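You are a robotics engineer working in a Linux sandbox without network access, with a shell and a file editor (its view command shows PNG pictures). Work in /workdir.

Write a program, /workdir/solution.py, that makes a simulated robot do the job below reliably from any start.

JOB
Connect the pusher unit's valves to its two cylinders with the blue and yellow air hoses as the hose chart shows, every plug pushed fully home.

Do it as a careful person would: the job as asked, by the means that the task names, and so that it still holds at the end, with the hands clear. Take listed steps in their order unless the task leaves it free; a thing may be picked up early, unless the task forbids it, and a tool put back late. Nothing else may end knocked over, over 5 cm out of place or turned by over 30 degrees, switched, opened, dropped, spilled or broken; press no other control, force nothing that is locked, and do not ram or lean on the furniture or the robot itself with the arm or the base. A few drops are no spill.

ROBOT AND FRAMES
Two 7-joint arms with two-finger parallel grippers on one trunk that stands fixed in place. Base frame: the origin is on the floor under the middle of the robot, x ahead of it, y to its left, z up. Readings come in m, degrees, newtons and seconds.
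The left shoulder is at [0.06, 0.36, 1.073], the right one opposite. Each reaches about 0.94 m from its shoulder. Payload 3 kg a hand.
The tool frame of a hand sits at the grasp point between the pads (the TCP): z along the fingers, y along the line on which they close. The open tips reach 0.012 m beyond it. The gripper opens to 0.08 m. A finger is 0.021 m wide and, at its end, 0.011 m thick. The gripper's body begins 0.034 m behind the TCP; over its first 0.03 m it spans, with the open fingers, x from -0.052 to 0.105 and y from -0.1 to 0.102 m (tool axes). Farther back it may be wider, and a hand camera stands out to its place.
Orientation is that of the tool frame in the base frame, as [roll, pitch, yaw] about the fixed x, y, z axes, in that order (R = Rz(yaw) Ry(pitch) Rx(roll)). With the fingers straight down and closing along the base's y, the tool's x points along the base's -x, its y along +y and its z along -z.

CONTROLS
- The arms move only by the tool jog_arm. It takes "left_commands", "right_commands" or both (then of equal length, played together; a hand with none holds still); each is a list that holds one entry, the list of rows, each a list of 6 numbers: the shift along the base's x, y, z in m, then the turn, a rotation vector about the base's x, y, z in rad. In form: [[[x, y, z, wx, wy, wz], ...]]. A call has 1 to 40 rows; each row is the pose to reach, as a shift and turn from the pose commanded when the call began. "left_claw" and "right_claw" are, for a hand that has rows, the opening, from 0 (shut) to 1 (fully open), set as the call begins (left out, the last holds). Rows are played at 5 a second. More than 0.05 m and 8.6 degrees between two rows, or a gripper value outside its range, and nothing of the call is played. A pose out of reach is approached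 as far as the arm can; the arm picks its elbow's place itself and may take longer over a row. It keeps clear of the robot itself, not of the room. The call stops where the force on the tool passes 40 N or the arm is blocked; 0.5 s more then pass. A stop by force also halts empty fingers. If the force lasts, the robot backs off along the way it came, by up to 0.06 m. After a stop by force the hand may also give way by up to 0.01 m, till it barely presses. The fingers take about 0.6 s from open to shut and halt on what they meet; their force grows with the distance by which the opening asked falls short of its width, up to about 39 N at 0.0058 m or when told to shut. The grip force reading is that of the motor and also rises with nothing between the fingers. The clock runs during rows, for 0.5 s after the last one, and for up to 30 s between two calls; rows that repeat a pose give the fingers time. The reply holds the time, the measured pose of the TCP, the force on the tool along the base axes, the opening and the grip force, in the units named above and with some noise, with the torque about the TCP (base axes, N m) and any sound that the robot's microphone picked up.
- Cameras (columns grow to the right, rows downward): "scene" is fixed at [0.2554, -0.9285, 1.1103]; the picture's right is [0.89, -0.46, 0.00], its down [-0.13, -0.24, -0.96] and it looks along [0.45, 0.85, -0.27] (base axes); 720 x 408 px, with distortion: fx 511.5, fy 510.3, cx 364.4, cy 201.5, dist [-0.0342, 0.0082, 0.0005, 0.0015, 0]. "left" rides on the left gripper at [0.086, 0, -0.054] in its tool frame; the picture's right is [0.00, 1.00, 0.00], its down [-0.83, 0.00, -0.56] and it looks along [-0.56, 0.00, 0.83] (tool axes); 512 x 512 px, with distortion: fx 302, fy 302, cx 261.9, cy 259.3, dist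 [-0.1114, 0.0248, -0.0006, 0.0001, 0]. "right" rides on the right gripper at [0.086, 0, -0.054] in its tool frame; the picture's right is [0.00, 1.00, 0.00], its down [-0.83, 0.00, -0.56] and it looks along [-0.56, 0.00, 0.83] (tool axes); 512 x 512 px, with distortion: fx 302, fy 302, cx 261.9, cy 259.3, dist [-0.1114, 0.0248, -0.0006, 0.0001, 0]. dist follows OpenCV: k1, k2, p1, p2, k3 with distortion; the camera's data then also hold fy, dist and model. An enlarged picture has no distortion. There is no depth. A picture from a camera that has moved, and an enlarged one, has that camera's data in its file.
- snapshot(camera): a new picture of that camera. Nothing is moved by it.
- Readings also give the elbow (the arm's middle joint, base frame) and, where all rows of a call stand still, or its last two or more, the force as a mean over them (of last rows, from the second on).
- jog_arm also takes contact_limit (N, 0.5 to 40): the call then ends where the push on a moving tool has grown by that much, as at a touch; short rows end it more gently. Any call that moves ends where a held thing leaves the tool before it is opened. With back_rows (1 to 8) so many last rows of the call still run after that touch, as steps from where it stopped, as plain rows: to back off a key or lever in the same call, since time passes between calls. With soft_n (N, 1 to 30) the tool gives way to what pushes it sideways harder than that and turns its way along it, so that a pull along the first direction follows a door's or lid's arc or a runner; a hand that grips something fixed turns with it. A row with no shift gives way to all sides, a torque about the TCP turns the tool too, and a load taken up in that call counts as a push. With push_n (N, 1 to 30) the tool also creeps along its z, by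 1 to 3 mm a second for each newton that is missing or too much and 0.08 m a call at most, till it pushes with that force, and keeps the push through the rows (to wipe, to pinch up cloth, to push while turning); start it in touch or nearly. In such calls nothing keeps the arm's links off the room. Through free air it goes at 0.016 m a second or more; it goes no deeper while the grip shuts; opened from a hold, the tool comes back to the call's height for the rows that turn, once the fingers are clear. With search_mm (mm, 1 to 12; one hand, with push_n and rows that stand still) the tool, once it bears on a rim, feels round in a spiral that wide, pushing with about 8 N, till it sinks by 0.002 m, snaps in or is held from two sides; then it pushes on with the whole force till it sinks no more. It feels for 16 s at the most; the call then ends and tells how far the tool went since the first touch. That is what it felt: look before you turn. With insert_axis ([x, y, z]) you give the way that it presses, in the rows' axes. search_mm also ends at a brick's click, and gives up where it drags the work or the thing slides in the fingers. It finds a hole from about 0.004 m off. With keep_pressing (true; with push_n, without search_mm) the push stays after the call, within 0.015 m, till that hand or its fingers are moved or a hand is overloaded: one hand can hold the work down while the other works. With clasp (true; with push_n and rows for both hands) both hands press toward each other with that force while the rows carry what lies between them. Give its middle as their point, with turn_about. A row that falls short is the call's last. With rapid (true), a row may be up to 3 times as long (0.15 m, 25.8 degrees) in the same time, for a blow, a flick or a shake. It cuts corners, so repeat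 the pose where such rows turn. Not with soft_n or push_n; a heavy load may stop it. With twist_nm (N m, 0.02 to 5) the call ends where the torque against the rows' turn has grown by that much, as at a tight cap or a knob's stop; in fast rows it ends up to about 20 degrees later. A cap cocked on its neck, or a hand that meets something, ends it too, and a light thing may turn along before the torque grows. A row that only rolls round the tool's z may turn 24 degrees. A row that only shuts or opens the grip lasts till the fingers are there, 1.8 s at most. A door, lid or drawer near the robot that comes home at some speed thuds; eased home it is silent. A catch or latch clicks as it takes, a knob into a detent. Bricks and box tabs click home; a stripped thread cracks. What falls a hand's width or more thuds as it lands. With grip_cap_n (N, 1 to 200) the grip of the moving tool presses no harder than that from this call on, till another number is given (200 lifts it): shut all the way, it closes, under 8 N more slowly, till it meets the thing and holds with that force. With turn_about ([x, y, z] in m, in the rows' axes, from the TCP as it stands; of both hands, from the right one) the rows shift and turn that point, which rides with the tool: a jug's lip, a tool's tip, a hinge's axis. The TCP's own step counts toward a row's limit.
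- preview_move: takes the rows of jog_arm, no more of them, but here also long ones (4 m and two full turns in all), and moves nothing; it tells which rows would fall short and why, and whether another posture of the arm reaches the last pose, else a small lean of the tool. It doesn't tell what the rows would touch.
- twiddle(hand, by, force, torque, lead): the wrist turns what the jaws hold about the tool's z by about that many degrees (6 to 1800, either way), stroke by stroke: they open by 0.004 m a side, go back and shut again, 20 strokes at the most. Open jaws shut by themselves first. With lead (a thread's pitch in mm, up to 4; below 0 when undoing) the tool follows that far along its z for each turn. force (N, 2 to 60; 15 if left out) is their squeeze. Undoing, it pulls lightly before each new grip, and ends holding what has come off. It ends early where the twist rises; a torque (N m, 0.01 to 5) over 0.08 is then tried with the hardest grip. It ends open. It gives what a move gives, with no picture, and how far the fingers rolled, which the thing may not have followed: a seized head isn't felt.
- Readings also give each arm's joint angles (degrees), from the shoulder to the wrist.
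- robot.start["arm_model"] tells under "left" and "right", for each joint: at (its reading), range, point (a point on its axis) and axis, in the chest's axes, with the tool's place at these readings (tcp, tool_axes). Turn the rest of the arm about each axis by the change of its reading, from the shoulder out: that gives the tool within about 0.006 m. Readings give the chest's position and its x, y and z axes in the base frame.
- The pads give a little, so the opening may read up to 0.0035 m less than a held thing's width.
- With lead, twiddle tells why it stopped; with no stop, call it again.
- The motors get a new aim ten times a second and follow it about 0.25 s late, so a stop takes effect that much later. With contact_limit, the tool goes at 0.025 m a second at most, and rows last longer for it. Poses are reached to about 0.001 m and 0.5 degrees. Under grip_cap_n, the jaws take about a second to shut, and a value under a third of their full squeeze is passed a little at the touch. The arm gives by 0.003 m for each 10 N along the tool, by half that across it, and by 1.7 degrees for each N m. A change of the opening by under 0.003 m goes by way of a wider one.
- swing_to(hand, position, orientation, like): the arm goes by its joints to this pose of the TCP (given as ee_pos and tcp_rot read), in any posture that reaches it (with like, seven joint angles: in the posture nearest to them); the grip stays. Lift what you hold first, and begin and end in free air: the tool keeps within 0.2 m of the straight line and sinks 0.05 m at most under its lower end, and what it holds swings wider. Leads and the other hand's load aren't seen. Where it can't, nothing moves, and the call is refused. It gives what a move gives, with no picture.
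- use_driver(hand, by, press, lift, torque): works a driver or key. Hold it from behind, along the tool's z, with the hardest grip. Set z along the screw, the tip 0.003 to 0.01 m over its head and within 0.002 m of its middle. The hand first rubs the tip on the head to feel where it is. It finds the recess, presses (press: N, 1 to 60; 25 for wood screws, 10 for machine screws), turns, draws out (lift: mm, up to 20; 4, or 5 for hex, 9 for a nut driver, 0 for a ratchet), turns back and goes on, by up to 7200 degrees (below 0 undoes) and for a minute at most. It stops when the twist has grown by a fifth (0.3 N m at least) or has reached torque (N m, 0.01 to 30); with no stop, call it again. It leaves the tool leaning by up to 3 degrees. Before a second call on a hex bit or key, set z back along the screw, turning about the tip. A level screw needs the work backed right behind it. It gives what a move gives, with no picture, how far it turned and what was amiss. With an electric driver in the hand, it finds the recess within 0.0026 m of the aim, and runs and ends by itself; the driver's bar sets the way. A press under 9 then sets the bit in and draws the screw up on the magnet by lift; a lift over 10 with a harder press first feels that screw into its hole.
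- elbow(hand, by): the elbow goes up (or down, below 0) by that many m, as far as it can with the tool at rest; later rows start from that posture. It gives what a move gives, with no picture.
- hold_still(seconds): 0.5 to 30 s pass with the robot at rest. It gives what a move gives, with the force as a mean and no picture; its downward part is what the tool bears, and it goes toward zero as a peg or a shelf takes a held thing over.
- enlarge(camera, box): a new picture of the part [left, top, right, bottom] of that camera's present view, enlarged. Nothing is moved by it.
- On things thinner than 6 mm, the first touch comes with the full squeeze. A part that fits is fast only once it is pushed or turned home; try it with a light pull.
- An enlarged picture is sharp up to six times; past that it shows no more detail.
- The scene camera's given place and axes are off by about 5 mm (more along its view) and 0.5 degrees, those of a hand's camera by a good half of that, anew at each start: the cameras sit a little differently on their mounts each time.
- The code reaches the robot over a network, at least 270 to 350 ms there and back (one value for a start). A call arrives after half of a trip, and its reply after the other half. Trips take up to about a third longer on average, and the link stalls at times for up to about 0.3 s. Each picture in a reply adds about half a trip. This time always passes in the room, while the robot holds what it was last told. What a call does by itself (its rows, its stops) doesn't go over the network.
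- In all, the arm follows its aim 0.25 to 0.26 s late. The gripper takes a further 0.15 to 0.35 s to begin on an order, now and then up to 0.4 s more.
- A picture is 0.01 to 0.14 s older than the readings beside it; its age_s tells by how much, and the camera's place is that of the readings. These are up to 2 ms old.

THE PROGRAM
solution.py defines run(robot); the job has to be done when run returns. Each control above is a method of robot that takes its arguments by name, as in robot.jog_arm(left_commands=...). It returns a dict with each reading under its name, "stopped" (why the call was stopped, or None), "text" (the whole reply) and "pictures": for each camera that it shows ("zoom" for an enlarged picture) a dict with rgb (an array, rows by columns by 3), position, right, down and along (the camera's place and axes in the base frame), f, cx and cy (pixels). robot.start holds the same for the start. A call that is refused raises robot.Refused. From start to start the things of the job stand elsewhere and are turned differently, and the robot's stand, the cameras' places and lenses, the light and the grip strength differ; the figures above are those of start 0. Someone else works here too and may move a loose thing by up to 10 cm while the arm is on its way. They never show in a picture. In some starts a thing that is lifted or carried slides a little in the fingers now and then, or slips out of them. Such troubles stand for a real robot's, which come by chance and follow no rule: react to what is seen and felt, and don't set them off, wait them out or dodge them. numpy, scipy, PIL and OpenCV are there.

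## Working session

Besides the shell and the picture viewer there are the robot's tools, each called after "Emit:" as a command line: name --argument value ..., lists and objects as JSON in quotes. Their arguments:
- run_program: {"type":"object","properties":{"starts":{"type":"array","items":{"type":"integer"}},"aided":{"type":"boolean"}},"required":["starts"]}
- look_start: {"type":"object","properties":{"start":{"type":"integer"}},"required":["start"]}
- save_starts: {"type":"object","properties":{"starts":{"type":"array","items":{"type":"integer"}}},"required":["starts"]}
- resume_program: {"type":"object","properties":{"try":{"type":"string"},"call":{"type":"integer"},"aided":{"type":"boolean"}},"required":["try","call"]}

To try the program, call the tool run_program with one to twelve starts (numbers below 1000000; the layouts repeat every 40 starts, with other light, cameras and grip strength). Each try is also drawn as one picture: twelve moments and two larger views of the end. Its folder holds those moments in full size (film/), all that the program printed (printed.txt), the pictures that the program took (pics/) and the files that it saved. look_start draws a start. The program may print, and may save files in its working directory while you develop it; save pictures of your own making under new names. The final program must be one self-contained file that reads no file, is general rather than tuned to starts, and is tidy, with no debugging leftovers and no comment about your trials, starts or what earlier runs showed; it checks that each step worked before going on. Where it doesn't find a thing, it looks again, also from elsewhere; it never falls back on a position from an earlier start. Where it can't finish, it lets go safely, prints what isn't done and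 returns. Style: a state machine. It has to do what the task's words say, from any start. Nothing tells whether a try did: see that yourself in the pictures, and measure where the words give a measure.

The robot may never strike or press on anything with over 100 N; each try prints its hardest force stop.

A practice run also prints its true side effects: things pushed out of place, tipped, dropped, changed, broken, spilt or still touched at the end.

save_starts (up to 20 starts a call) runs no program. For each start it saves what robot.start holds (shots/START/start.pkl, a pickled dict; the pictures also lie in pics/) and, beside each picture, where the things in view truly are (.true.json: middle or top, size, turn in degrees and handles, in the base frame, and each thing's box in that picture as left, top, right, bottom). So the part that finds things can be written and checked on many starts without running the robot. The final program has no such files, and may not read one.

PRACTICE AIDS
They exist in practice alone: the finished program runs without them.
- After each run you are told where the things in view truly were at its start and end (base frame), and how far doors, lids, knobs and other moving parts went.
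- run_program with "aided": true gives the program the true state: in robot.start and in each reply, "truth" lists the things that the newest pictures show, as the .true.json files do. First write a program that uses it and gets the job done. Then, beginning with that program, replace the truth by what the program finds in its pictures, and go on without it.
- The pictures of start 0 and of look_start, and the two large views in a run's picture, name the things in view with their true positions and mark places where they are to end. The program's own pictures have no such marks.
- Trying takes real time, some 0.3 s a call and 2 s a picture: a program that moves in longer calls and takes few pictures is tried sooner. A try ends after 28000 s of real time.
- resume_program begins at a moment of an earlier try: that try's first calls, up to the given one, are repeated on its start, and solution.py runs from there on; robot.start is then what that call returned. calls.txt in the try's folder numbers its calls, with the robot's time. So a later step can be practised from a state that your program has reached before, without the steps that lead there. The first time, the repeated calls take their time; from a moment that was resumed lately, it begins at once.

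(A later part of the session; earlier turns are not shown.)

View /workdir/dev/m.png

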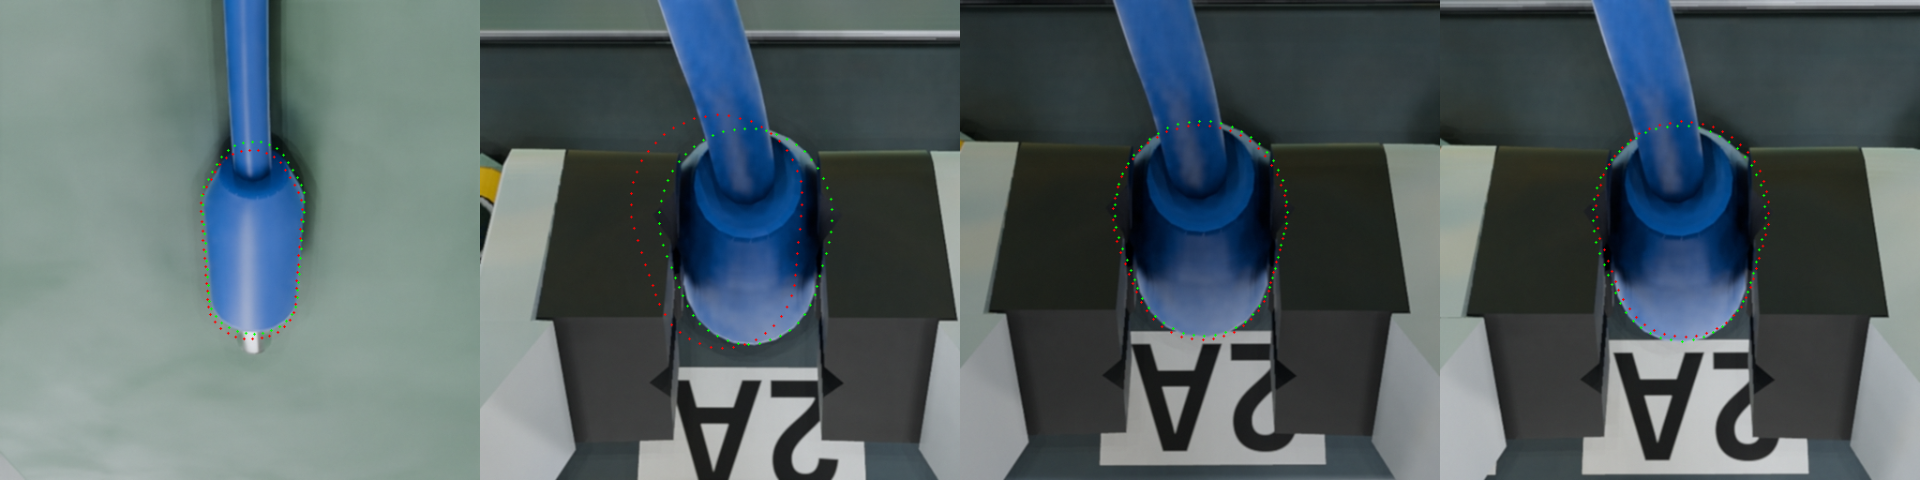

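```bash
cd /workdir; ls; ls src dev | head -100; wc -l src/*.py; cat dev/build.sh dev/mk.sh; cat dev/hook.py
```

```text
dev
pics
runs
shots
solution.py
src
src_016
src_021
src_025
src_032
src_035
start0
dev:
base.py
build.sh
cam.py
collect.py
ed.py
exp.py
fitv.py
hook.py
ins.py
ins2.py
io_.py
lays.py
lays2.py
lg.py
lib.py
lib_016.py
lib_025.py
lib_032.py
lib_035.py
logv.py
m.png
m0.png
m1.png
m2.png
mk.sh
mont.py
moves.pkl
moves.py
probe.py
probe2.py
probe3.py
probe4.py
probe5.py
probe6.py
probe7.py
reh.py
show.py
sim.py
slip.py
snd.py
steps.pkl
swing.py
t1.py
t10.py
t11.py
t12.py
t13.py
t14.py
t15.py
t16.py
t17.py
t18.py
t19.py
t2.py
t20.py
t21.py
t22.py
t23.py
t24.py
t25.py
t26.py
t27.py
t3.py
t4.py
t5.py
t6.py
t7.py
t8.py
t9.py
tails.py
views.pkl

src:
a_head.py
b2_hoses.py
b3_bench.py
b4_plan.py
b_view.py
c_arm.py
d_job.py
   96 src/a_head.py
  357 src/b2_hoses.py
   86 src/b3_bench.py
  477 src/b4_plan.py
  168 src/b_view.py
  111 src/c_arm.py
  366 src/d_job.py
 1661 total
#!/bin/bash
cd /workdir; cat src/a_head.py src/b_view.py src/b[2-9]*.py src/c_arm.py $(ls src/d*.py 2>/dev/null) > dev/lib.py
#!/bin/bash
cd /workdir; bash dev/build.sh; cat dev/lib.py dev/hook.py > solution.py; python3 -c "import ast;ast.parse(open('solution.py').read())"
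exit 0


import pickle as _pk, time as _tm
_np=lambda a,d=4: np.round(np.asarray(a,float),d).tolist()
_LOG=[]; _SHORT=[]; _N=[0]
def _say(*a):
    with open('log.txt','a') as f: print(*a,file=f)
_play=Arm.play
def _play2(self,rows,**o):
    r=_play(self,rows,**o); rp=self.reply; _N[0]+=1
    _say('   play',_N[0],len(rows),'->',_np(rows[-1][:3]),_np(rows[-1][3:],1),'at',_np(self.pose[:3]),_np(self.pose[3:],1),'w',self.width,'F',rp[self.side+'_wrist_force'],o,'t',rp['clock'],(rp['stopped'] or '')[:100],rp.get('heard',''))
    return r
Arm.play=_play2
_view=Arm.view; _VIEWS=[]
def _view2(self,picture,hide_hand=True):
    v=_view(self,picture,hide_hand); _N[0]+=1; _VIEWS.append(dict(K=v.K,dist=v.dist,cam=(v.camera.p,v.camera.R),tool=(v.tool.p,v.tool.R),width=self.width,hide=hide_hand,gains=self.gains)); _say('   view',len(_VIEWS)-1,'call',_N[0]); return v
Arm.view=_view2
_fit=fit_plug
def fit_plug(views,plug,*a,**k):
    r=_fit(views,plug,*a,**k)
    if len(views)==1:
        _say('   fit: d',_np(1000*plug.frame.inner(r.front),1),'tip',_np(1000*(plug.frame.inner(r.along(STEM))-[STEM,0,0]),1),'dh %.1f dp %.1f q %.2f'%(wrap(r.heading-plug.heading),r.pitch-plug.pitch,r.quality))
        _LOG.append(('fit',len(_VIEWS)-1,vars(plug).copy(),vars(r).copy()))
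    return r
_fith=fit_held_plug
def fit_held_plug(view,plug):
    r=_fith(view,plug)
    _say('   held: d',_np(1000*plug.frame.inner(r.front),1),'tip',_np(1000*(plug.frame.inner(r.along(STEM))-[STEM,0,0]),1),'dp %.1f q %.2f'%(r.pitch-plug.pitch,r.quality))
    _LOG.append(('fit',len(_VIEWS)-1,vars(plug).copy(),vars(r).copy()))
    return r
MOST_STEPS=45
def _hd(h): return dict(plugs=[p and vars(p).copy() for p in h.plugs],path=h.path,cost=h.cost,doubtful=h.doubtful,burdens=list(h.burdens))
def _run(self):
    state=self.prepare; t0=_tm.time()
    try:
        while state:
            name=state.__name__; _say(name,'(call %d)'%_N[0]); c=_tm.process_time(); nxt=state()
            if name=='calibrate': _say('   unit',_np(self.arm.work.p),_np(self.arm.camera_error.p))
            if name=='survey':
                _say('   hoses',[(h.colour,h.ports,int(h.cost),h.doubtful,all(h.plugs)) for h in self.hoses],'cpu %.1f'%(_tm.process_time()-c))
                _LOG.append(('survey',len(_VIEWS),[_hd(h) for h in self.hoses],set(self.latched)))
                if nxt==self.survey: _SHORT.append('?')
            if name=='plan' and nxt==self.approach:
                s=self.step; _say('   step',s.kind,s.hose.colour,s.hose.ports,s.node,_np(s.grip,3),s.goal is not None and _np(s.goal,3),s.port,'%.2f'%s.worth,'cpu %.1f'%(_tm.process_time()-c))
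                _LOG.append(('step',s.kind+'L'*(s.kind=='connect' and self.hose_is_loose()),[i for i,h in enumerate(self.hoses) if h is s.hose][0],s.node,s.grip.copy(),None if s.port else s.goal,s.port,s.worth))
                _SHORT.append(' '+('tpTP'[(s.node in (2,32))+2*bool(s.hose.ports[0])] if s.kind=='shift' else 'wipe' if s.wipe else s.kind if s.kind!='connect' else s.port.replace('pusher ','').replace(' ','')))
            if nxt and nxt.__name__ in('set_back','take_back','withdraw','regrip') : _SHORT.append('[%s>%s]'%(name,nxt.__name__[:4]))
            state=nxt
    finally:
        _pk.dump((_LOG,_VIEWS),open('log.pkl','wb'))
        print(''.join(_SHORT),'| real %.0f'%(_tm.time()-t0))
Job.run=_run

INJECT=False
if INJECT:
    _insp=Job.inspect; _K=[0]
    def _inspect(self):
        nxt=_insp(self)
        if nxt==self.line_up and self.attempts==0:
            k=_K[0]; _K[0]+=1
            dy,dz,dp=[(3,0,0),(0,0,0),(-1.7,0,0),(0,2.8,0),(0,0,6),(0,-1.7,0),(0,0,-6),(-2.5,-2.5,0)][k%8]
            self.held=Plug(self.held.colour,self.held.front,self.held.heading,self.held.pitch).moved(self.arm.frame)
            p=self.held; tip=p.along(STEM)+[0,dy/1000,dz/1000]; p.pitch+=dp; p.front=tip-STEM*direction(p.heading,p.pitch)
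            self.held=p.moved(self.arm.frame.inverse()); _say('   inject',dy,dz,dp)
        return nxt
    _inspect.__name__='inspect'; Job.inspect=_inspect
```

```bash
cd /workdir; cat src/a_head.py src/c_arm.py
```

```text
"""Connects the pusher unit's valves to its cylinders with the four air hoses.

The right arm does the work and its hand camera does the looking; the left arm
stands aside. All planning is done in the unit's own frame, which is found from
the eight coloured port rings: the origin is in the middle of the row of ports,
x points into the ports, y along the row to the left, z up.
"""
from dataclasses import dataclass
from functools import lru_cache
from itertools import combinations, permutations

import cv2
import numpy as np
from scipy.ndimage import minimum_filter1d
from scipy.optimize import least_squares
from scipy.spatial import cKDTree
from scipy.spatial.transform import Rotation

BLUE, YELLOW = 0, 1

# The unit's ports: place along the row (m) and colour.
PORTS = {
    "pusher 1 BACK": (0.205, YELLOW), "pusher 1 OUT": (0.115, BLUE),
    "1A": (0.054, BLUE), "1B": (0.018, YELLOW), "2A": (-0.018, BLUE), "2B": (-0.054, YELLOW),
    "pusher 2 OUT": (-0.115, BLUE), "pusher 2 BACK": (-0.205, YELLOW),
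}
# The hose chart: from valve to cylinder.
CHART = [("1A", "pusher 1 OUT"), ("1B", "pusher 1 BACK"), ("2A", "pusher 2 OUT"), ("2B", "pusher 2 BACK")]
VALVES = [valve for valve, _ in CHART]
PARTNER = {a: b for pair in CHART for a, b in (pair, pair[::-1])}

TABLE = -0.035                  # the table top in the unit's frame
RING_R = 0.0085
BARREL_R, BARREL, SHOULDER, NECK_R, STEM = 0.007, 0.030, 0.024, 0.0045, 0.013
TUBE_R, TUBE = 0.0025, 0.342    # the tube runs from one barrel's back to the other's
SHOULDER_PLACE = np.array([0.06, -0.36, 1.073])     # of the right arm, in the base frame


# ---------------------------------------------------------------- geometry

def turn(axis, degrees):
    return Rotation.from_euler(axis, degrees, degrees=True).as_matrix()


def hand_axes(yaw, tilt=0.0):
    """Tool axes with the fingers down and tipped forward by tilt, the camera behind them."""
    return np.stack([-direction(yaw, tilt), direction(yaw + 90.0, 0.0 * tilt), direction(yaw, tilt - 90.0)], -1)


def direction(heading, pitch=0.0):
    h, p = np.broadcast_arrays(np.radians(heading), np.radians(pitch))
    return np.stack([np.cos(p) * np.cos(h), np.cos(p) * np.sin(h), np.sin(p)], -1)


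def wrap(degrees):
    return (degrees + 180.0) % 360.0 - 180.0


def box_corners(x, y, z):
    return np.array([[a, b, c] for a in x for b in y for c in z], float)


def port_place(name):
    return np.array([0.0, PORTS[name][0], 0.0])


@dataclass
class Frame:
    """A place and axes, given in an outer frame."""
    p: np.ndarray
    R: np.ndarray

    def outer(self, points):
        return points @ self.R.T + self.p

    def inner(self, points):
        return (points - self.p) @ self.R

    def __matmul__(self, other):
        return Frame(self.outer(other.p), self.R @ other.R)

    def inverse(self):
        return Frame(-self.p @ self.R, self.R.T)


IDENTITY = Frame(np.zeros(3), np.eye(3))


def tool_frame(reply, side="right"):
    return Frame(np.array(reply[side + "_ee_pos"], float), turn("xyz", reply[side + "_tcp_rot"]))


def camera_frame(picture):
    u, _, vt = np.linalg.svd(np.array([picture["right"], picture["down"], picture["along"]], float).T)
    return Frame(np.array(picture["position"], float), u @ vt)



# ---------------------------------------------------------------- the arm

MOST_ROWS = 34                  # of one call, leaving a few for a hand that has to straighten up first


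def hand_frame(pose):
    return Frame(np.asarray(pose[:3], float), hand_axes(pose[3], pose[4]))


class Arm:
    """Moves one arm to hand poses (x, y, z, yaw, tilt) in the work frame, and takes its camera's pictures."""

    def __init__(self, robot, side):
        self.robot, self.side = robot, side
        self.reply = robot.start
        self.work = IDENTITY
        self.mount = tool_frame(robot.start, side).inverse() @ camera_frame(robot.start["pictures"][side])
        self.camera_error = IDENTITY
        self.gains = None
        self.heard = ""

    @property
    def frame(self):
        return self.work.inverse() @ tool_frame(self.reply, self.side)

    @property
    def pose(self):
        frame = self.frame
        yaw = np.degrees(np.arctan2(-frame.R[0, 1], frame.R[1, 1]))
        fingers = frame.R[:, 2]
        return np.r_[frame.p, yaw, np.degrees(np.arctan2(fingers @ direction(yaw), -fingers[2]))]

    @property
    def width(self):
        return self.reply[self.side + "_width"]

    def play(self, rows, **options):
        """One call through these poses; False if it was stopped or refused."""
        here = tool_frame(self.reply, self.side)
        frames = [self.work @ hand_frame(row) for row in rows]
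        offsets = np.array([np.r_[frame.p - here.p, Rotation.from_matrix(frame.R @ here.R.T).as_rotvec()]
                            for frame in frames])
        parts = int(max(np.linalg.norm(offsets[0, :3]) / 0.045, np.degrees(np.linalg.norm(offsets[0, 3:])) / 8)) + 1
        offsets = np.r_[np.linspace(0, offsets[0], parts + 1)[1:-1], offsets]
        try:
            self.reply = self.robot.jog_arm(**{self.side + "_commands": [offsets.tolist()]}, **options)
        except self.robot.Refused:
            return False
        self.listen(self.reply)
        return not self.reply["stopped"]

    def move(self, *poses, step=0.04, rest=1, **options):
        """Goes through the poses; False if it was stopped or fell short."""
        rows = [self.pose]
        for pose in np.array(poses, float):
            change = pose - rows[-1]
            count = max(np.linalg.norm(change[:3]) / step, np.linalg.norm(change[3:]) / 7.5, 1)
            rows += list(np.linspace(rows[-1], pose, int(np.ceil(count)) + 1)[1:])
        goal = rows[-1]
        rows = rows[1:] + [goal] * rest
        while rows:
            turned = np.abs(np.array(rows[:MOST_ROWS])[:, 3] - rows[0][3]) > 140
            count = turned.argmax() if turned.any() else MOST_ROWS
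            if not self.play(rows[:count], **options):
                return False
            rows = rows[count:]
        miss = np.abs(self.pose - goal)
        return miss[:3].max() < 0.008 and miss[3:].max() < 4

    def settle(self, pose, **options):
        """Goes to the pose and takes out what is left of the error."""
        for _ in range(3):
            if not self.move(pose, step=0.01, rest=2, **options):
                return False
            if np.abs(self.pose - pose)[:3].max() < 0.0005:
                break
        return True

    def listen(self, reply):
        self.heard += str(reply.get("heard", ""))
        return reply

    def set_opening(self, opening):
        self.play([self.pose] * 4, **self.claw(opening))

    def claw(self, opening):
        return {self.side + "_claw": opening / 0.08}

    def view(self, picture, hide_hand=True):
        given = self.work.inverse() @ camera_frame(picture)
        view = View(picture, given @ self.camera_error, given @ self.mount.inverse())
        if hide_hand:
            view.hide_hand(self.width)
        if self.gains is None:
            self.gains = colour_gains(view)
        view.classify(self.gains)
        return view

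    def look(self):
        return self.view(self.listen(self.robot.snapshot(camera=self.side))["pictures"][self.side])

    def look_at(self, point, radius, hide_hand=True):
        """An enlarged picture of what lies within this radius of the point."""
        lens = self.robot.start["pictures"][self.side]
        whole = View(lens, self.frame @ self.mount @ self.camera_error, self.frame)
        half = radius / whole.pixel_size(point)
        middle = np.clip(whole.project(point), half, np.array(whole.rgb.shape[1::-1]) - half - 1)
        box = [int(round(edge)) for edge in np.r_[middle - half, middle + half]]
        return self.view(self.listen(self.robot.enlarge(camera=self.side, box=box))["pictures"]["zoom"], hide_hand)
```

```bash
cd /workdir; cat src/d_job.py
```

```text
# ---------------------------------------------------------------- the job

PARKED = (0.35, 0.5, 1.12, 0, 0)                # the left hand, in the base frame
SEARCH_POSES = [(0.62, -0.15, 1.0, 0, 5), (0.55, -0.15, 1.08, 0, 5), (0.58, -0.32, 1.05, 0, 5),
                (0.58, 0.02, 1.05, 0, 5), (0.48, -0.15, 1.08, 0, 15)]
CALIBRATION_POSES = [(-0.08, 0.10, 0.10, 0, 28), (-0.09, 0.06, 0.11, -45, 12), (-0.09, -0.06, 0.11, 45, 12),
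                     (-0.08, -0.10, 0.10, 0, 28), (-0.07, 0, 0.14, 0, -12)]
SURVEY_POSES = np.array([(-0.17, -0.22, 0.235, 0, 0), (-0.10, -0.08, 0.21, 0, -15),
                         (-0.10, 0.08, 0.21, 0, -15), (-0.17, 0.22, 0.235, 0, 0)])
TRAVEL_HEIGHT = 0.11
LEAST_WIDTH = 0.0108            # the opening reads more than this while the fingers hold a barrel
MOST_STEPS = 80
MOST_ATTEMPTS = 4               # at one port before the plug is let go


def port_grip(port):
    """The hand's pose for gripping a plug that sticks in this port."""
    return np.array([-0.024, PORTS[port][0], touch_height(TILT) - TABLE - BARREL_R, 0, TILT])


class Job:
    """The state machine: each state is a method that returns the next one, or None at the end."""

    def __init__(self, robot):
        self.robot = robot
        self.arm = Arm(robot, "right")
        self.rng = np.random.default_rng(0)
        self.search_poses = list(SEARCH_POSES)
        self.table_felt = False
        self.table_error = 0.0      # how much higher the table was felt than it is taken to be
        self.latched = set()        # ports whose plug has gone home and withstood a pull
        self.silent = set()         # those of them at which no snap was heard
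        self.joined = set()         # ports whose hose has been followed all the way to the partner port
        self.setbacks = []          # steps that went wrong
        self.tidied = []            # the tidying steps since the last connection
        self.steps = self.relooks = self.attempts = 0
        self.hoses, self.bench, self.step = [], None, None
        self.held = None            # the gripped plug, in the tool frame
        self.way = None             # the poses by which the held hose is lifted and laid out

    def run(self):
        state = self.prepare
        while state:
            state = state()

    # ---- looking

    def prepare(self):
        """Takes the left arm out of the right one's way."""
        left = Arm(self.robot, "left")
        for _ in range(3):
            if left.move(PARKED):
                break
        return self.find_unit if left.pose[1] > PARKED[1] - 0.1 else self.finish

    def find_unit(self):
        arm = self.arm
        arm.work = IDENTITY
        if not self.search_poses:
            return self.finish
        arm.move(self.search_poses.pop(0), **arm.claw(0.08))
        unit = find_port_row(arm.look())
        if unit is None or np.linalg.norm(unit.p - arm.frame.p) > 0.45:
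            return self.find_unit
        arm.work = unit
        return self.calibrate

    def calibrate(self):
        """Measures the unit's place and the camera's mounting from several close views of the port rings."""
        arm, sightings = self.arm, []
        for pose in CALIBRATION_POSES:
            arm.move(pose, rest=2)
            view = arm.look()
            sightings += [(view, name, ring_middle(view, IDENTITY, name)) for name in PORTS]
        sightings = [sighting for sighting in sightings if sighting[2] is not None]
        if len(sightings) < 14:
            return self.find_unit
        unit, error, miss = calibrate(sightings, IDENTITY)
        if miss > 0.6:
            return self.find_unit
        arm.work, arm.camera_error = arm.work @ unit, error
        return self.survey

    def survey(self):
        """Looks over the whole table, from other places each time it has to look again."""
        arm, views = self.arm, []
        scatter = self.rng.uniform(-1, 1, SURVEY_POSES.shape) * [0.03, 0.04, 0.02, 15, 0]
        for pose in (SURVEY_POSES + scatter * (self.relooks > 0))[::1 if arm.pose[1] < 0 else -1]:
            arm.move(pose, **arm.claw(0.08))
            views.append(arm.look())
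        self.bench = Bench(views, arm.work.inner(SHOULDER_PLACE), filled_ports(views))
        self.hoses = find_hoses(views, self.bench)
        finished = [hose for hose in self.hoses if all(hose.ports)]
        self.joined = {port for hose in finished for port in hose.ports if port in self.joined or not hose.doubtful}
        whole = len(self.hoses) == len(CHART) and self.latched <= self.bench.filled
        traced = all(all(hose.plugs) for hose in self.hoses) and len(self.joined) == 2 * len(finished)
        if self.relooks < (3 if not whole else 1 if not traced else 0):
            self.relooks += 1
            return self.survey
        if "pop" in arm.heard and self.latched <= self.bench.filled:
            self.latched.clear()        # some plug has come unlatched without leaving its port
        self.latched &= self.bench.filled
        self.relooks, arm.heard = 0, ""
        return self.plan

    def plan(self):
        self.steps += 1
        self.attempts = 0
        if all(set(hose.ports) <= self.latched for hose in self.hoses) or self.steps > MOST_STEPS:
            return self.finish
        for hose in self.hoses:
            for port, node in zip(hose.ports, GRIP_NODES):
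                if port and port not in self.latched:
                    self.step = Step("reseat", hose, node, port_grip(port), tail_grip(PARTNER[port], LANES[5]), port)
                    return self.approach
        self.step = Planner(self.bench, self.hoses, self.setbacks, self.tidied, self.rng).choose()
        if self.step is None:
            self.relooks = 1
            return self.survey
        self.tidied = [] if self.step.kind == "connect" else self.tidied + [self.step]
        return self.approach

    # ---- taking hold

    def approach(self):
        """Hovers over the grip, checks that the hose still lies there and comes down close to it."""
        arm, step = self.arm, self.step
        hover = at_height(step.grip, step.grip[2] + 0.05)
        if not (arm.move(at_height(hover, TRAVEL_HEIGHT), **arm.claw(0.0 if step.kind == "rake" else GAP), rest=0)
                and arm.move(hover, rest=2, step=0.02)):
            return self.set_back
        if step.kind == "connect":
            seen = step.hose.plugs[GRIP_NODES.index(step.node)]
            view = arm.look_at(seen.along(-0.012), 0.035)
            lying = Plug(seen.colour, np.r_[seen.front[:2], TABLE + BARREL_R], seen.heading)
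            plug = fit_plug([view], lying, (0.003, 0.002, 0, 5, 0), band=0.002)
            if plug.quality < 0.45 or np.linalg.norm(plug.front - lying.front) > 0.009:
                return self.set_back
            step.grip = table_poses(plug.along(-GRIP_BACK), step.grip[3] + wrap(plug.heading - step.grip[3]), TILT)
            step.goal = step.grip.copy()
            if self.bench.hand_margin(step.grip) < -0.004:
                return self.set_back
        elif not still_there(arm.look(), step.hose, step.node):
            return self.set_back
        if not arm.settle(at_height(step.grip, step.grip[2] + 0.017), contact_limit=6):
            return self.set_back
        if step.kind == "reseat":
            return self.grip if arm.settle(step.grip, contact_limit=5) else self.set_back
        on_table = step.grip[2] < touch_height(step.grip[4]) + 0.002 and not step.wipe
        return self.feel_table if on_table and not self.table_felt else self.descend

    def feel_table(self):
        """Lowers the fingers till they touch the table, which has to be about where it is expected."""
        arm, grip = self.arm, self.step.grip
        heights = grip[2] + np.linspace(0.005, -0.005, 16)
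        arm.move(*(at_height(grip, z) for z in heights), step=0.003, contact_limit=4)
        error = arm.pose[2] - grip[2]
        if abs(error) > 0.0022:
            return self.set_back
        self.table_felt, self.table_error = True, error
        return self.descend

    def descend(self):
        """Brings the fingers down round the hose, to just above what it lies on."""
        arm, step = self.arm, self.step
        low = step.grip[2] + self.table_error + (SKIM if step.kind == "rake" else 0.0008)
        heights = [z for z in low + np.linspace(0.004, 0.001, 4) if z < arm.pose[2]] + [low]
        arm.move(*(at_height(step.grip, z) for z in heights), step=0.002, contact_limit=4)
        if step.wipe and arm.pose[2] < low + 0.008:
            return self.wipe
        if arm.pose[2] > low + 0.0018:
            return self.set_back
        return self.rake if step.kind == "rake" else self.grip

    def grip(self):
        arm, step = self.arm, self.step
        on_plug = step.node in GRIP_NODES
        arm.set_opening(0.0 if on_plug else 0.001)
        if not (0.002 if step.kind == "shift" else LEAST_WIDTH) < arm.width < (0.0145 if on_plug else 0.0065):
            return self.set_back
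        if step.kind == "shift":
            return self.shift
        height = 0.0 if step.kind == "reseat" else TABLE + BARREL_R
        front = np.r_[arm.pose[:2], height] + GRIP_BACK * direction(arm.pose[3])
        self.held = Plug(step.hose.colour, front, arm.pose[3]).moved(arm.frame.inverse())
        return self.push if step.kind == "reseat" else self.lift if self.hose_is_loose() else self.carry

    def lead(self, goal, lowest):
        """Carries what is held over to the goal, as low as the things on the way allow."""
        start = self.arm.pose
        for z in np.arange(lowest, 0.075, 0.005):
            way = np.linspace(at_height(start, z), at_height(goal, z), 30)
            if self.bench.hand_margin(way).min() > 0:
                break
        return self.arm.move(way[0], way[-1], step=0.015, rest=0, contact_limit=10)

    # ---- tidying

    def wipe(self):
        """Rolls the tube out from under the fingertips, so that they can come down behind it."""
        arm, step = self.arm, self.step
        back = np.r_[-0.002 * direction(step.grip[3]), 0, 0]
        arm.play([arm.pose + k * back for k in range(1, 16)], push_n=3)
        step.wipe = False
        above = at_height(step.grip, step.grip[2] + 0.017)
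        if arm.move(at_height(arm.pose, above[2] + 0.006), step=0.01, rest=0) and arm.settle(above, contact_limit=6):
            return self.descend
        return self.set_back

    def rake(self):
        goal = at_height(self.step.goal, self.step.goal[2] + self.table_error + SKIM)
        swept = self.arm.move(goal, step=0.01, contact_limit=8)
        return self.release if swept else self.set_back

    def shift(self):
        if not self.lead(self.step.goal, TABLE + 0.035):
            self.setbacks.append(self.step)
        return self.set_down

    def set_down(self):
        """Lowers what is held till it meets the table or whatever lies there."""
        pose = self.arm.pose
        if self.arm.width > 0.002:
            low = self.step.goal[2] + self.table_error + 0.002
            self.arm.move(at_height(pose, low + 0.003), at_height(pose, low + 0.0015), at_height(pose, low),
                          step=0.004, contact_limit=4)
        return self.release

    # ---- connecting

    def pose_for(self, front):
        """The hand pose that holds the plug level, facing the unit, with its front at this place."""
        plug = self.held.moved(hand_frame((0, 0, 0, 0, TILT)))
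        tilt = np.clip(TILT - plug.pitch, TILT - 5, TILT + 9)
        plug = self.held.moved(hand_frame((0, 0, 0, 0, tilt)))
        return np.r_[front - plug.along(STEM) + [STEM, 0, 0], 0, tilt]

    def hose_is_loose(self):
        return PARTNER[self.step.port] not in self.bench.filled

    def lift(self):
        """Lifts the hose by its plug till it hangs free, unless something holds it down."""
        arm, step = self.arm, self.step
        self.way = laying_way(arm.pose, step.port, step.lane)
        step.goal = at_height(arm.pose, touch_height(TILT))
        arm.move(*self.way[:2], step=0.015, contact_limit=8)
        if arm.width < 0.002:
            return self.set_back
        if arm.reply["stopped"]:
            self.setbacks.append(step)
            return self.shift
        return self.lay_out

    def lay_out(self):
        """Brings the hanging hose over its lane and lays it down there, the tail first. The tail may bounce
        as it meets the table, so it is lowered slowly till it stands."""
        arm = self.arm
        for poses, step in ((self.way[2:5], 0.012), (self.way[5:6], 0.0006), (self.way[6:], 0.014)):
            if arm.width > LEAST_WIDTH:
                arm.move(*poses, step=step, rest=0)
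        return self.carry if arm.width > LEAST_WIDTH and self.attempts < MOST_ATTEMPTS else self.set_down

    def carry(self):
        lined_up = self.pose_for(port_place(self.step.port) - [STANDOFF, 0, 0])
        return self.inspect if self.lead(lined_up, 0.035) else self.take_back

    def inspect(self):
        """Looks how the plug sits between the fingers now."""
        arm = self.arm
        if not arm.move(self.pose_for(port_place(self.step.port) + [-0.028, 0, 0.012]), step=0.01, contact_limit=8):
            return self.take_back
        expected = self.held.moved(arm.frame)
        view = arm.look_at(expected.along(-0.014), 0.02, hide_hand=False)
        plug = fit_held_plug(view, expected)
        self.held = plug.moved(arm.frame.inverse())
        standard = self.held.moved(hand_frame((0, 0, 0, 0, TILT)))
        if plug.quality < 0.35 or abs(standard.pitch) > 12 or standard.front[0] < 0.0145 or arm.width < LEAST_WIDTH:
            return self.take_back
        return self.line_up

    def line_up(self):
        self.attempts += 1
        before_port = self.pose_for(port_place(self.step.port) - [STEM + 0.009, 0, 0])
        return self.push if self.arm.settle(before_port, contact_limit=5) else self.withdraw

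    def push(self):
        """Pushes the plug in till it snaps; failing that, feels for the way in and pushes harder."""
        arm = self.arm
        arm.heard = ""
        arm.move(self.pose_for(port_place(self.step.port) + [0.009, 0, 0]), step=0.0012, contact_limit=17)
        if "snap" not in arm.heard:
            arm.play([arm.pose] * 2, push_n=24, search_mm=4, insert_axis=arm.work.R[:, 0].tolist())
        return self.test_hold

    def test_hold(self):
        """A plug that is home has snapped in and withstands a light pull."""
        arm, port = self.arm, self.step.port
        home = arm.pose
        arm.move(home - [0.014, 0, 0, 0, 0], step=0.0008, contact_limit=5)
        sounds, arm.heard = arm.heard, ""
        if arm.width < LEAST_WIDTH:
            return self.set_back
        if not arm.reply["stopped"] or home[0] - arm.pose[0] > 0.003:
            return self.withdraw
        if "snap" in sounds and "pop" not in sounds.rpartition("snap")[2]:
            self.silent.discard(port)
        elif self.attempts < MOST_ATTEMPTS:
            return self.regrip
        else:
            self.silent.add(port)
        self.latched.add(port)
        return self.release

    def regrip(self):
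        """Takes a new hold of a plug that sticks short of home, so that the fingers don't cant it."""
        arm, step = self.arm, self.step
        self.attempts += 1
        step.kind, step.grip = "reseat", port_grip(step.port)
        arm.set_opening(GAP)
        return self.grip if arm.settle(step.grip, contact_limit=5) else self.set_back

    def withdraw(self):
        """Draws a plug that has not gone home back from its port."""
        arm = self.arm
        if not arm.move(np.r_[-0.028 - GRIP_BACK, arm.pose[1:]], step=0.002, contact_limit=8):
            return self.set_back
        return self.inspect if self.attempts < MOST_ATTEMPTS else self.take_back

    def take_back(self):
        """Gives the port up for now. A loose hose is laid out again: pushed back, it would bow over the edge."""
        self.setbacks.append(self.step)
        self.attempts = MOST_ATTEMPTS
        if self.arm.width < 0.002:
            return self.release
        return self.lift if self.hose_is_loose() else self.shift

    # ---- letting go

    def set_back(self):
        self.setbacks.append(self.step)
        return self.release

    def release(self):
        arm = self.arm
        if self.step.kind != "rake" and arm.width < GAP - 0.003:
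            arm.set_opening(GAP)
        pose = arm.pose
        if self.step.kind == "rake":
            pose[:3] += 0.01 * direction(pose[3], 35)
        arm.move(pose, at_height(pose, max(pose[2], TRAVEL_HEIGHT)), step=0.015, rest=0)
        return self.survey

    def finish(self):
        for valve, cylinder in CHART:
            if not {valve, cylinder} <= self.latched:
                print(f"Not done: the hose from {valve} to {cylinder}.")
            elif not {valve, cylinder} <= self.joined - self.silent:
                print(f"Plugged in, but not confirmed: the hose from {valve} to {cylinder}.")
            else:
                print(f"Done: {valve} to {cylinder}.")


def run(robot):
    Job(robot).run()
```

```bash
cd /workdir; cat src/b_view.py src/b3_bench.py
```

```text
# ---------------------------------------------------------------- pictures

class View:
    """A picture of the hand camera, with the camera's frame and the tool's."""

    def __init__(self, picture, camera, tool):
        self.rgb = np.asarray(picture["rgb"])
        self.camera, self.tool = camera, tool
        self.K = np.array([[picture["f"], 0, picture["cx"]],
                           [0, picture.get("fy", picture["f"]), picture["cy"]], [0, 0, 1.0]])
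        self.dist = np.array(picture.get("dist", np.zeros(5)), float)
        self.masks = None
        self.clear = np.ones(self.rgb.shape[:2], np.float32)

    def project(self, points, camera=None):
        c = (camera or self.camera).inner(points)
        depth = np.maximum(c[..., 2], 1e-3)
        x, y = c[..., 0] / depth, c[..., 1] / depth
        r2 = np.minimum(x * x + y * y, 3.0)
        k1, k2, p1, p2, k3 = self.dist
        g = 1 + r2 * (k1 + r2 * (k2 + r2 * k3))
        u = x * g + 2 * p1 * x * y + p2 * (r2 + 2 * x * x)
        v = y * g + p1 * (r2 + 2 * y * y) + 2 * p2 * x * y
        return np.stack([self.K[0, 0] * u + self.K[0, 2], self.K[1, 1] * v + self.K[1, 2]], -1)

    def rays(self, pixels):
        flat = cv2.undistortPointsIter(np.asarray(pixels, float).reshape(-1, 1, 2), self.K, self.dist,
                                       None, None, (cv2.TERM_CRITERIA_COUNT, 20, 0)).reshape(-1, 2)
        return np.c_[flat, np.ones(len(flat))] @ self.camera.R.T

    def pixel_size(self, point):
        return self.camera.inner(point)[..., 2] / self.K[0, 0]

    def hide_hand(self, opening):
        """Marks the pixels that the hand's own fingers and body cover."""
        half = opening / 2
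        parts = [box_corners((-0.03, 0.022), (y, y + 0.04), (-0.045, -0.032)) for y in np.arange(-0.1, 0.1, 0.04)]
        for side in (-1, 1):
            pad = box_corners((-0.012, 0.012), (side * (half - 0.002), side * (half + 0.014)), (-0.008, 0.014))
            root = box_corners((-0.012, 0.012), (side * (half + 0.002), side * (half + 0.028)), (-0.036, -0.02))
            parts.append(np.r_[pad, root])
        for part in parts:
            outline = cv2.convexHull(np.round(self.project(self.tool.outer(part))).astype(np.int32))
            cv2.fillConvexPoly(self.clear, outline, 0.0)

    def classify(self, gains):
        """How blue and how yellow each pixel is, from 0 to 1, once the colour cast is taken out."""
        rgb = cv2.GaussianBlur(self.rgb.astype(np.float32), (0, 0), 0.6) * gains.astype(np.float32)
        r, g, b = rgb[..., 0], rgb[..., 1], rgb[..., 2]
        light = rgb.max(-1) + 12.0
        blue = (b - 0.7 * g - 0.3 * r) / light
        yellow = np.minimum(r - b, 3 * (r - 0.85 * g)) / light
        self.masks = [np.clip((blue - 0.06) / 0.26, 0, 1), np.clip((yellow - 0.08) / 0.32, 0, 1)]

    def greenness(self):
        """How green each pixel is, whatever the light's colour; 0 on the hoses and the hand."""
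        r, g, b = np.moveaxis(cv2.blur(self.rgb.astype(np.float32), (3, 3)) + 3.0, -1, 0)
        return np.log(g * g / (r * b)) * (np.maximum(*self.masks) < 0.3) * self.clear


def sample(image, pixels):
    """The image's values at these pixels, interpolated; 0 outside it."""
    pixels = np.asarray(pixels, np.float32)
    flat = pixels.reshape(-1, 2)
    padded = np.zeros(((len(flat) // 512 + 1) * 512, 2), np.float32)
    padded[:len(flat)] = flat
    values = cv2.remap(image, padded.reshape(-1, 512, 2), None, cv2.INTER_LINEAR)
    return values.reshape((-1,) + image.shape[2:])[:len(flat)].reshape(pixels.shape[:-1] + image.shape[2:])


def colour_gains(view):
    """Channel gains that bring the green table, the commonest greenish thing in view, to its own colour."""
    rgb = cv2.blur(view.rgb.astype(np.float32), (5, 5))[view.clear > 0] + 1.0
    green = np.log(rgb[:, 1] ** 2 / (rgb[:, 0] * rgb[:, 2]))
    table = (green > 0.2) & (np.abs(np.log(rgb[:, 0] / rgb[:, 2])) < 0.5)
    if table.mean() < 0.05:
        return np.ones(3)
    colour = np.median(rgb[table] / rgb[table, 1:2], axis=0)
    cast = np.sqrt(colour[2] / colour[0] / 1.05)
    return np.array([cast, 1.0, 1.0 / cast])


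# ---------------------------------------------------------------- finding the unit

def round_spots(view):
    """Middles, diameters and colours of the small round blue and yellow spots."""
    spots = []
    for colour in (BLUE, YELLOW):
        mask = ((view.masks[colour] > 0.5) & (view.clear > 0)).astype(np.uint8)
        for contour in cv2.findContours(mask, cv2.RETR_EXTERNAL, cv2.CHAIN_APPROX_NONE)[0]:
            hull = cv2.convexHull(contour)
            m = cv2.moments(hull)
            _, radius = cv2.minEnclosingCircle(hull)
            if m["m00"] > 12 and m["m00"] > 0.4 * np.pi * radius ** 2:
                spots.append((m["m10"] / m["m00"], m["m01"] / m["m00"], 2 * radius + 1, colour))
    return np.array(spots).reshape(-1, 4)


def find_port_row(view):
    """The unit's frame from one picture: the level row of rings with the right colours, gaps and sizes."""
    spots = round_spots(view)
    if len(spots) < 5:
        return None
    rays = view.rays(spots[:, :2])
    drop = rays[:, :2] / np.maximum(-rays[:, 2:], 1e-3)
    places = np.array([port_place(name) for name in PORTS])
    colours = np.array([colour for _, colour in PORTS.values()])
    best, best_score = None, 4.0
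    for i, j in combinations(np.argsort(-drop[:, 1]), 2):
        across = drop[i] - drop[j]
        yaw = np.degrees(np.arctan2(-across[0], across[1]))
        for a, b in combinations(range(len(places)), 2):
            height = (places[a, 1] - places[b, 1]) / max(np.linalg.norm(across), 1e-6)
            if spots[i, 3] != colours[a] or spots[j, 3] != colours[b] or b - a < 3 or not 0.1 < height < 0.7:
                continue
            axes = turn("z", yaw)
            unit = Frame(view.camera.p + np.r_[drop[i], -1.0] * height - axes @ places[a], axes)
            points = unit.outer(places)
            size = 2 * RING_R / view.pixel_size(points)
            miss = np.linalg.norm(view.project(points)[:, None] - spots[:, :2], axis=2) / size[:, None]
            alike = (spots[:, 3] == colours[:, None]) & (np.abs(spots[:, 2] / size[:, None] - 1) < 0.35)
            score = np.where(alike, np.clip(1 - (miss / 0.35) ** 2, 0, 1), 0).max(1).sum()
            if score > best_score:
                best, best_score = unit, score
    return best


def ring_middle(view, unit, name):
    """The pixel at the middle of a port's ring, from the ring's outer edge; None unless it is all in sight."""
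    angles = np.linspace(0, 2 * np.pi, 48, endpoint=False)
    spokes = np.c_[0 * angles, np.cos(angles), np.sin(angles)]
    radii = np.linspace(0.7, 1.35, 40)
    middle = port_place(name)
    spots = round_spots(view)
    spots = spots[spots[:, 3] == PORTS[name][1]]
    expected = view.project(unit.outer(middle))
    if not len(spots):
        return None
    found = spots[np.argmin(np.linalg.norm(spots[:, :2] - expected, axis=1)), :2]
    if np.linalg.norm(found - expected) * view.pixel_size(unit.outer(middle)) > 0.012:
        return None
    lines = view.project(unit.outer(middle + RING_R * radii[None, :, None] * spokes[:, None])) - expected
    rim = view.project(unit.outer(middle + RING_R * spokes)) - expected
    for _ in range(3):
        if sample(view.clear, found + lines).min() < 0.5:
            return None
        inside = sample(view.masks[PORTS[name][1]], found + lines)
        reach = radii[0] + inside.mean(1) * (radii[-1] - radii[0])
        found = found + 2 * ((reach - reach.mean())[:, None] * rim).mean(0)
    return found if np.abs(reach - 1).max() < 0.3 and reach.std() < 0.08 else None


def calibrate(sightings, unit):
    """Fits the unit's frame and the camera's mounting error to sightings (view, port, pixel) of the rings."""
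    def frames(q):
        return (Frame(unit.p + q[:3], unit.R @ turn("z", np.degrees(q[3]))),
                Frame(q[4:7], Rotation.from_rotvec(q[7:10]).as_matrix()))

    def misses(q):
        fitted, error = frames(q)
        pixels = [(view.project(fitted.outer(port_place(name)), view.camera @ error) - pixel) * 302 / view.K[0, 0]
                  for view, name, pixel in sightings]
        return np.r_[np.ravel(pixels), q[4:7] / 0.03, q[7:10] / 0.1]

    fit = least_squares(misses, np.zeros(10), loss="soft_l1", f_scale=0.3, x_scale=0.01)
    return frames(fit.x) + (np.median(np.abs(fit.fun[:-6])),)



# ---------------------------------------------------------------- the bench and the hand

# The unit as boxes: x range, y range and top.
UNIT_PARTS = [((0.002, 0.14), (-0.292, 0.292), -0.027), ((0.0, 0.11), (-0.262, 0.262), 0.012),
              ((0.005, 0.11), (-0.268, 0.268), 0.026), ((0.017, 0.11), (-0.268, 0.268), 0.04),
              ((0.016, 0.09), (-0.072, 0.072), 0.050), ((0.13, 0.4), (-0.3, 0.3), 0.3)]
STRANGE_TOP = 0.05              # the height assumed for anything else that stands on the table

# Points on the underside of the hand's body, camera and fingers, in the tool frame.
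HAND = np.r_[box_corners((-0.05, -0.035, -0.015, 0.01, 0.035), np.linspace(-0.103, 0.103, 9), [-0.034]),
             box_corners((0.07, 0.105), (-0.016, 0.016), [-0.048]),
             box_corners((-0.008, 0.0105), (-0.022, 0, 0.022), [0.01, -0.008]),
             box_corners((-0.0105, 0.0105), (-0.036, 0.036), [-0.025])]
TILT = 20.0                     # the hand's tilt at a port: its body then passes over the valve caps
RAKE_TILT = 27.0                # its tilt for reaching behind a hose that lies close to the unit
GRIP_BACK = 0.018               # how far behind its front a barrel is held
GAP = 0.022                     # the opening with which the fingers go round a plug or a tube
STANDOFF = 0.055                # how far before its port a carried plug is lined up


def touch_height(tilt):
    """The height of the TCP at which the fingertips touch the table."""
    return TABLE + 0.012 * np.cos(np.radians(tilt)) + 0.0105 * np.abs(np.sin(np.radians(tilt)))


def at_height(poses, z):
    poses = np.array(poses, float)
    poses[..., 2] = z
    return poses


def signed_distance(inside):
    """Distance in cells from the marked region, below zero within it."""
    inside = inside.astype(np.uint8)
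    return np.clip(cv2.distanceTransform(1 - inside, cv2.DIST_L2, 5) - cv2.distanceTransform(inside, cv2.DIST_L2, 5),
                   -200, 200)


class Bench:
    """Where the table is free, which ports are filled, what stands in the hand's way and how far the arm reaches."""
    ORIGIN = np.array([-0.45, -0.66, TABLE])
    CELL = 0.003
    SHAPE = (220, 440, 36)

    def __init__(self, views, shoulder, filled):
        self.shoulder, self.filled = shoulder, filled
        cells = np.stack(np.meshgrid(*map(np.arange, self.SHAPE[:2]), [0], indexing="ij"), -1)[:, :, 0]
        points = self.ORIGIN + self.CELL * cells
        x, y = points[..., 0], points[..., 1]
        before_unit = np.abs(y) < 0.3
        green = np.max([sample(view.greenness(), view.project(points)) for view in views], 0)
        green = (green > 0.58 * np.median(green[before_unit & (x > -0.2) & (x < 0)])).astype(np.uint8)
        green = cv2.morphologyEx(green, cv2.MORPH_OPEN, np.ones((3, 3)))
        green = cv2.morphologyEx(green, cv2.MORPH_CLOSE, np.ones((11, 11))) > 0
        self.edge = edge = np.median(x[green.argmax(0), 0][before_unit[0]])
        table = np.where(before_unit, (x >= edge) & (x < 0), green & (x >= edge))
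        height = np.where(table | before_unit | (x < edge + 0.02), TABLE - 1, STRANGE_TOP)
        plugs = [((-BARREL, 0), PORTS[name][0] + np.array([-BARREL_R, BARREL_R]), BARREL_R) for name in filled]
        for (x0, x1), (y0, y1), top in UNIT_PARTS + plugs:
            inside = (x >= x0 - 0.0005) & (x <= x1) & (y >= y0 - 0.0015) & (y <= y1 + 0.0015)
            height[inside] = np.maximum(height[inside], top)
        levels = TABLE + self.CELL * np.arange(self.SHAPE[2])
        self.free = self.CELL * np.dstack([signed_distance(height > z - 0.003) for z in levels])
        self.table = self.CELL * signed_distance(~table | (np.abs(y) > 0.43))

    def cells(self, points):
        cells = np.round((points - self.ORIGIN[:points.shape[-1]]) / self.CELL).astype(int)
        return tuple(np.moveaxis(np.clip(cells, 0, np.array(self.SHAPE[:points.shape[-1]]) - 1), -1, 0))

    def table_margin(self, points):
        return self.table[self.cells(points[..., :2])]

    def hand_margin(self, poses):
        """For hand poses (x, y, z, yaw, tilt): the room to the nearest fixed thing or to the end of the reach."""
        axes = hand_axes(poses[..., 3], poses[..., 4])
        room = self.free[self.cells(poses[..., None, :3] + HAND @ np.swapaxes(axes, -1, -2))].min(-1) - 0.004
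        fingers = axes[..., 2]
        arm = poses[..., :3] - 0.207 * fingers - self.shoulder
        axial = (arm * fingers).sum(-1)
        radial = np.linalg.norm(arm - axial[..., None] * fingers, axis=-1)
        reach = 0.705 - np.hypot(axial, radial - 0.088)
        bearing = np.degrees(np.arctan2(poses[..., 1] - self.shoulder[1], poses[..., 0] - self.shoulder[0]))
        twist = np.minimum(poses[..., 3] - bearing + 130, 170 - np.abs(poses[..., 3]))
        return np.minimum.reduce([room, reach, twist / 1500])
```

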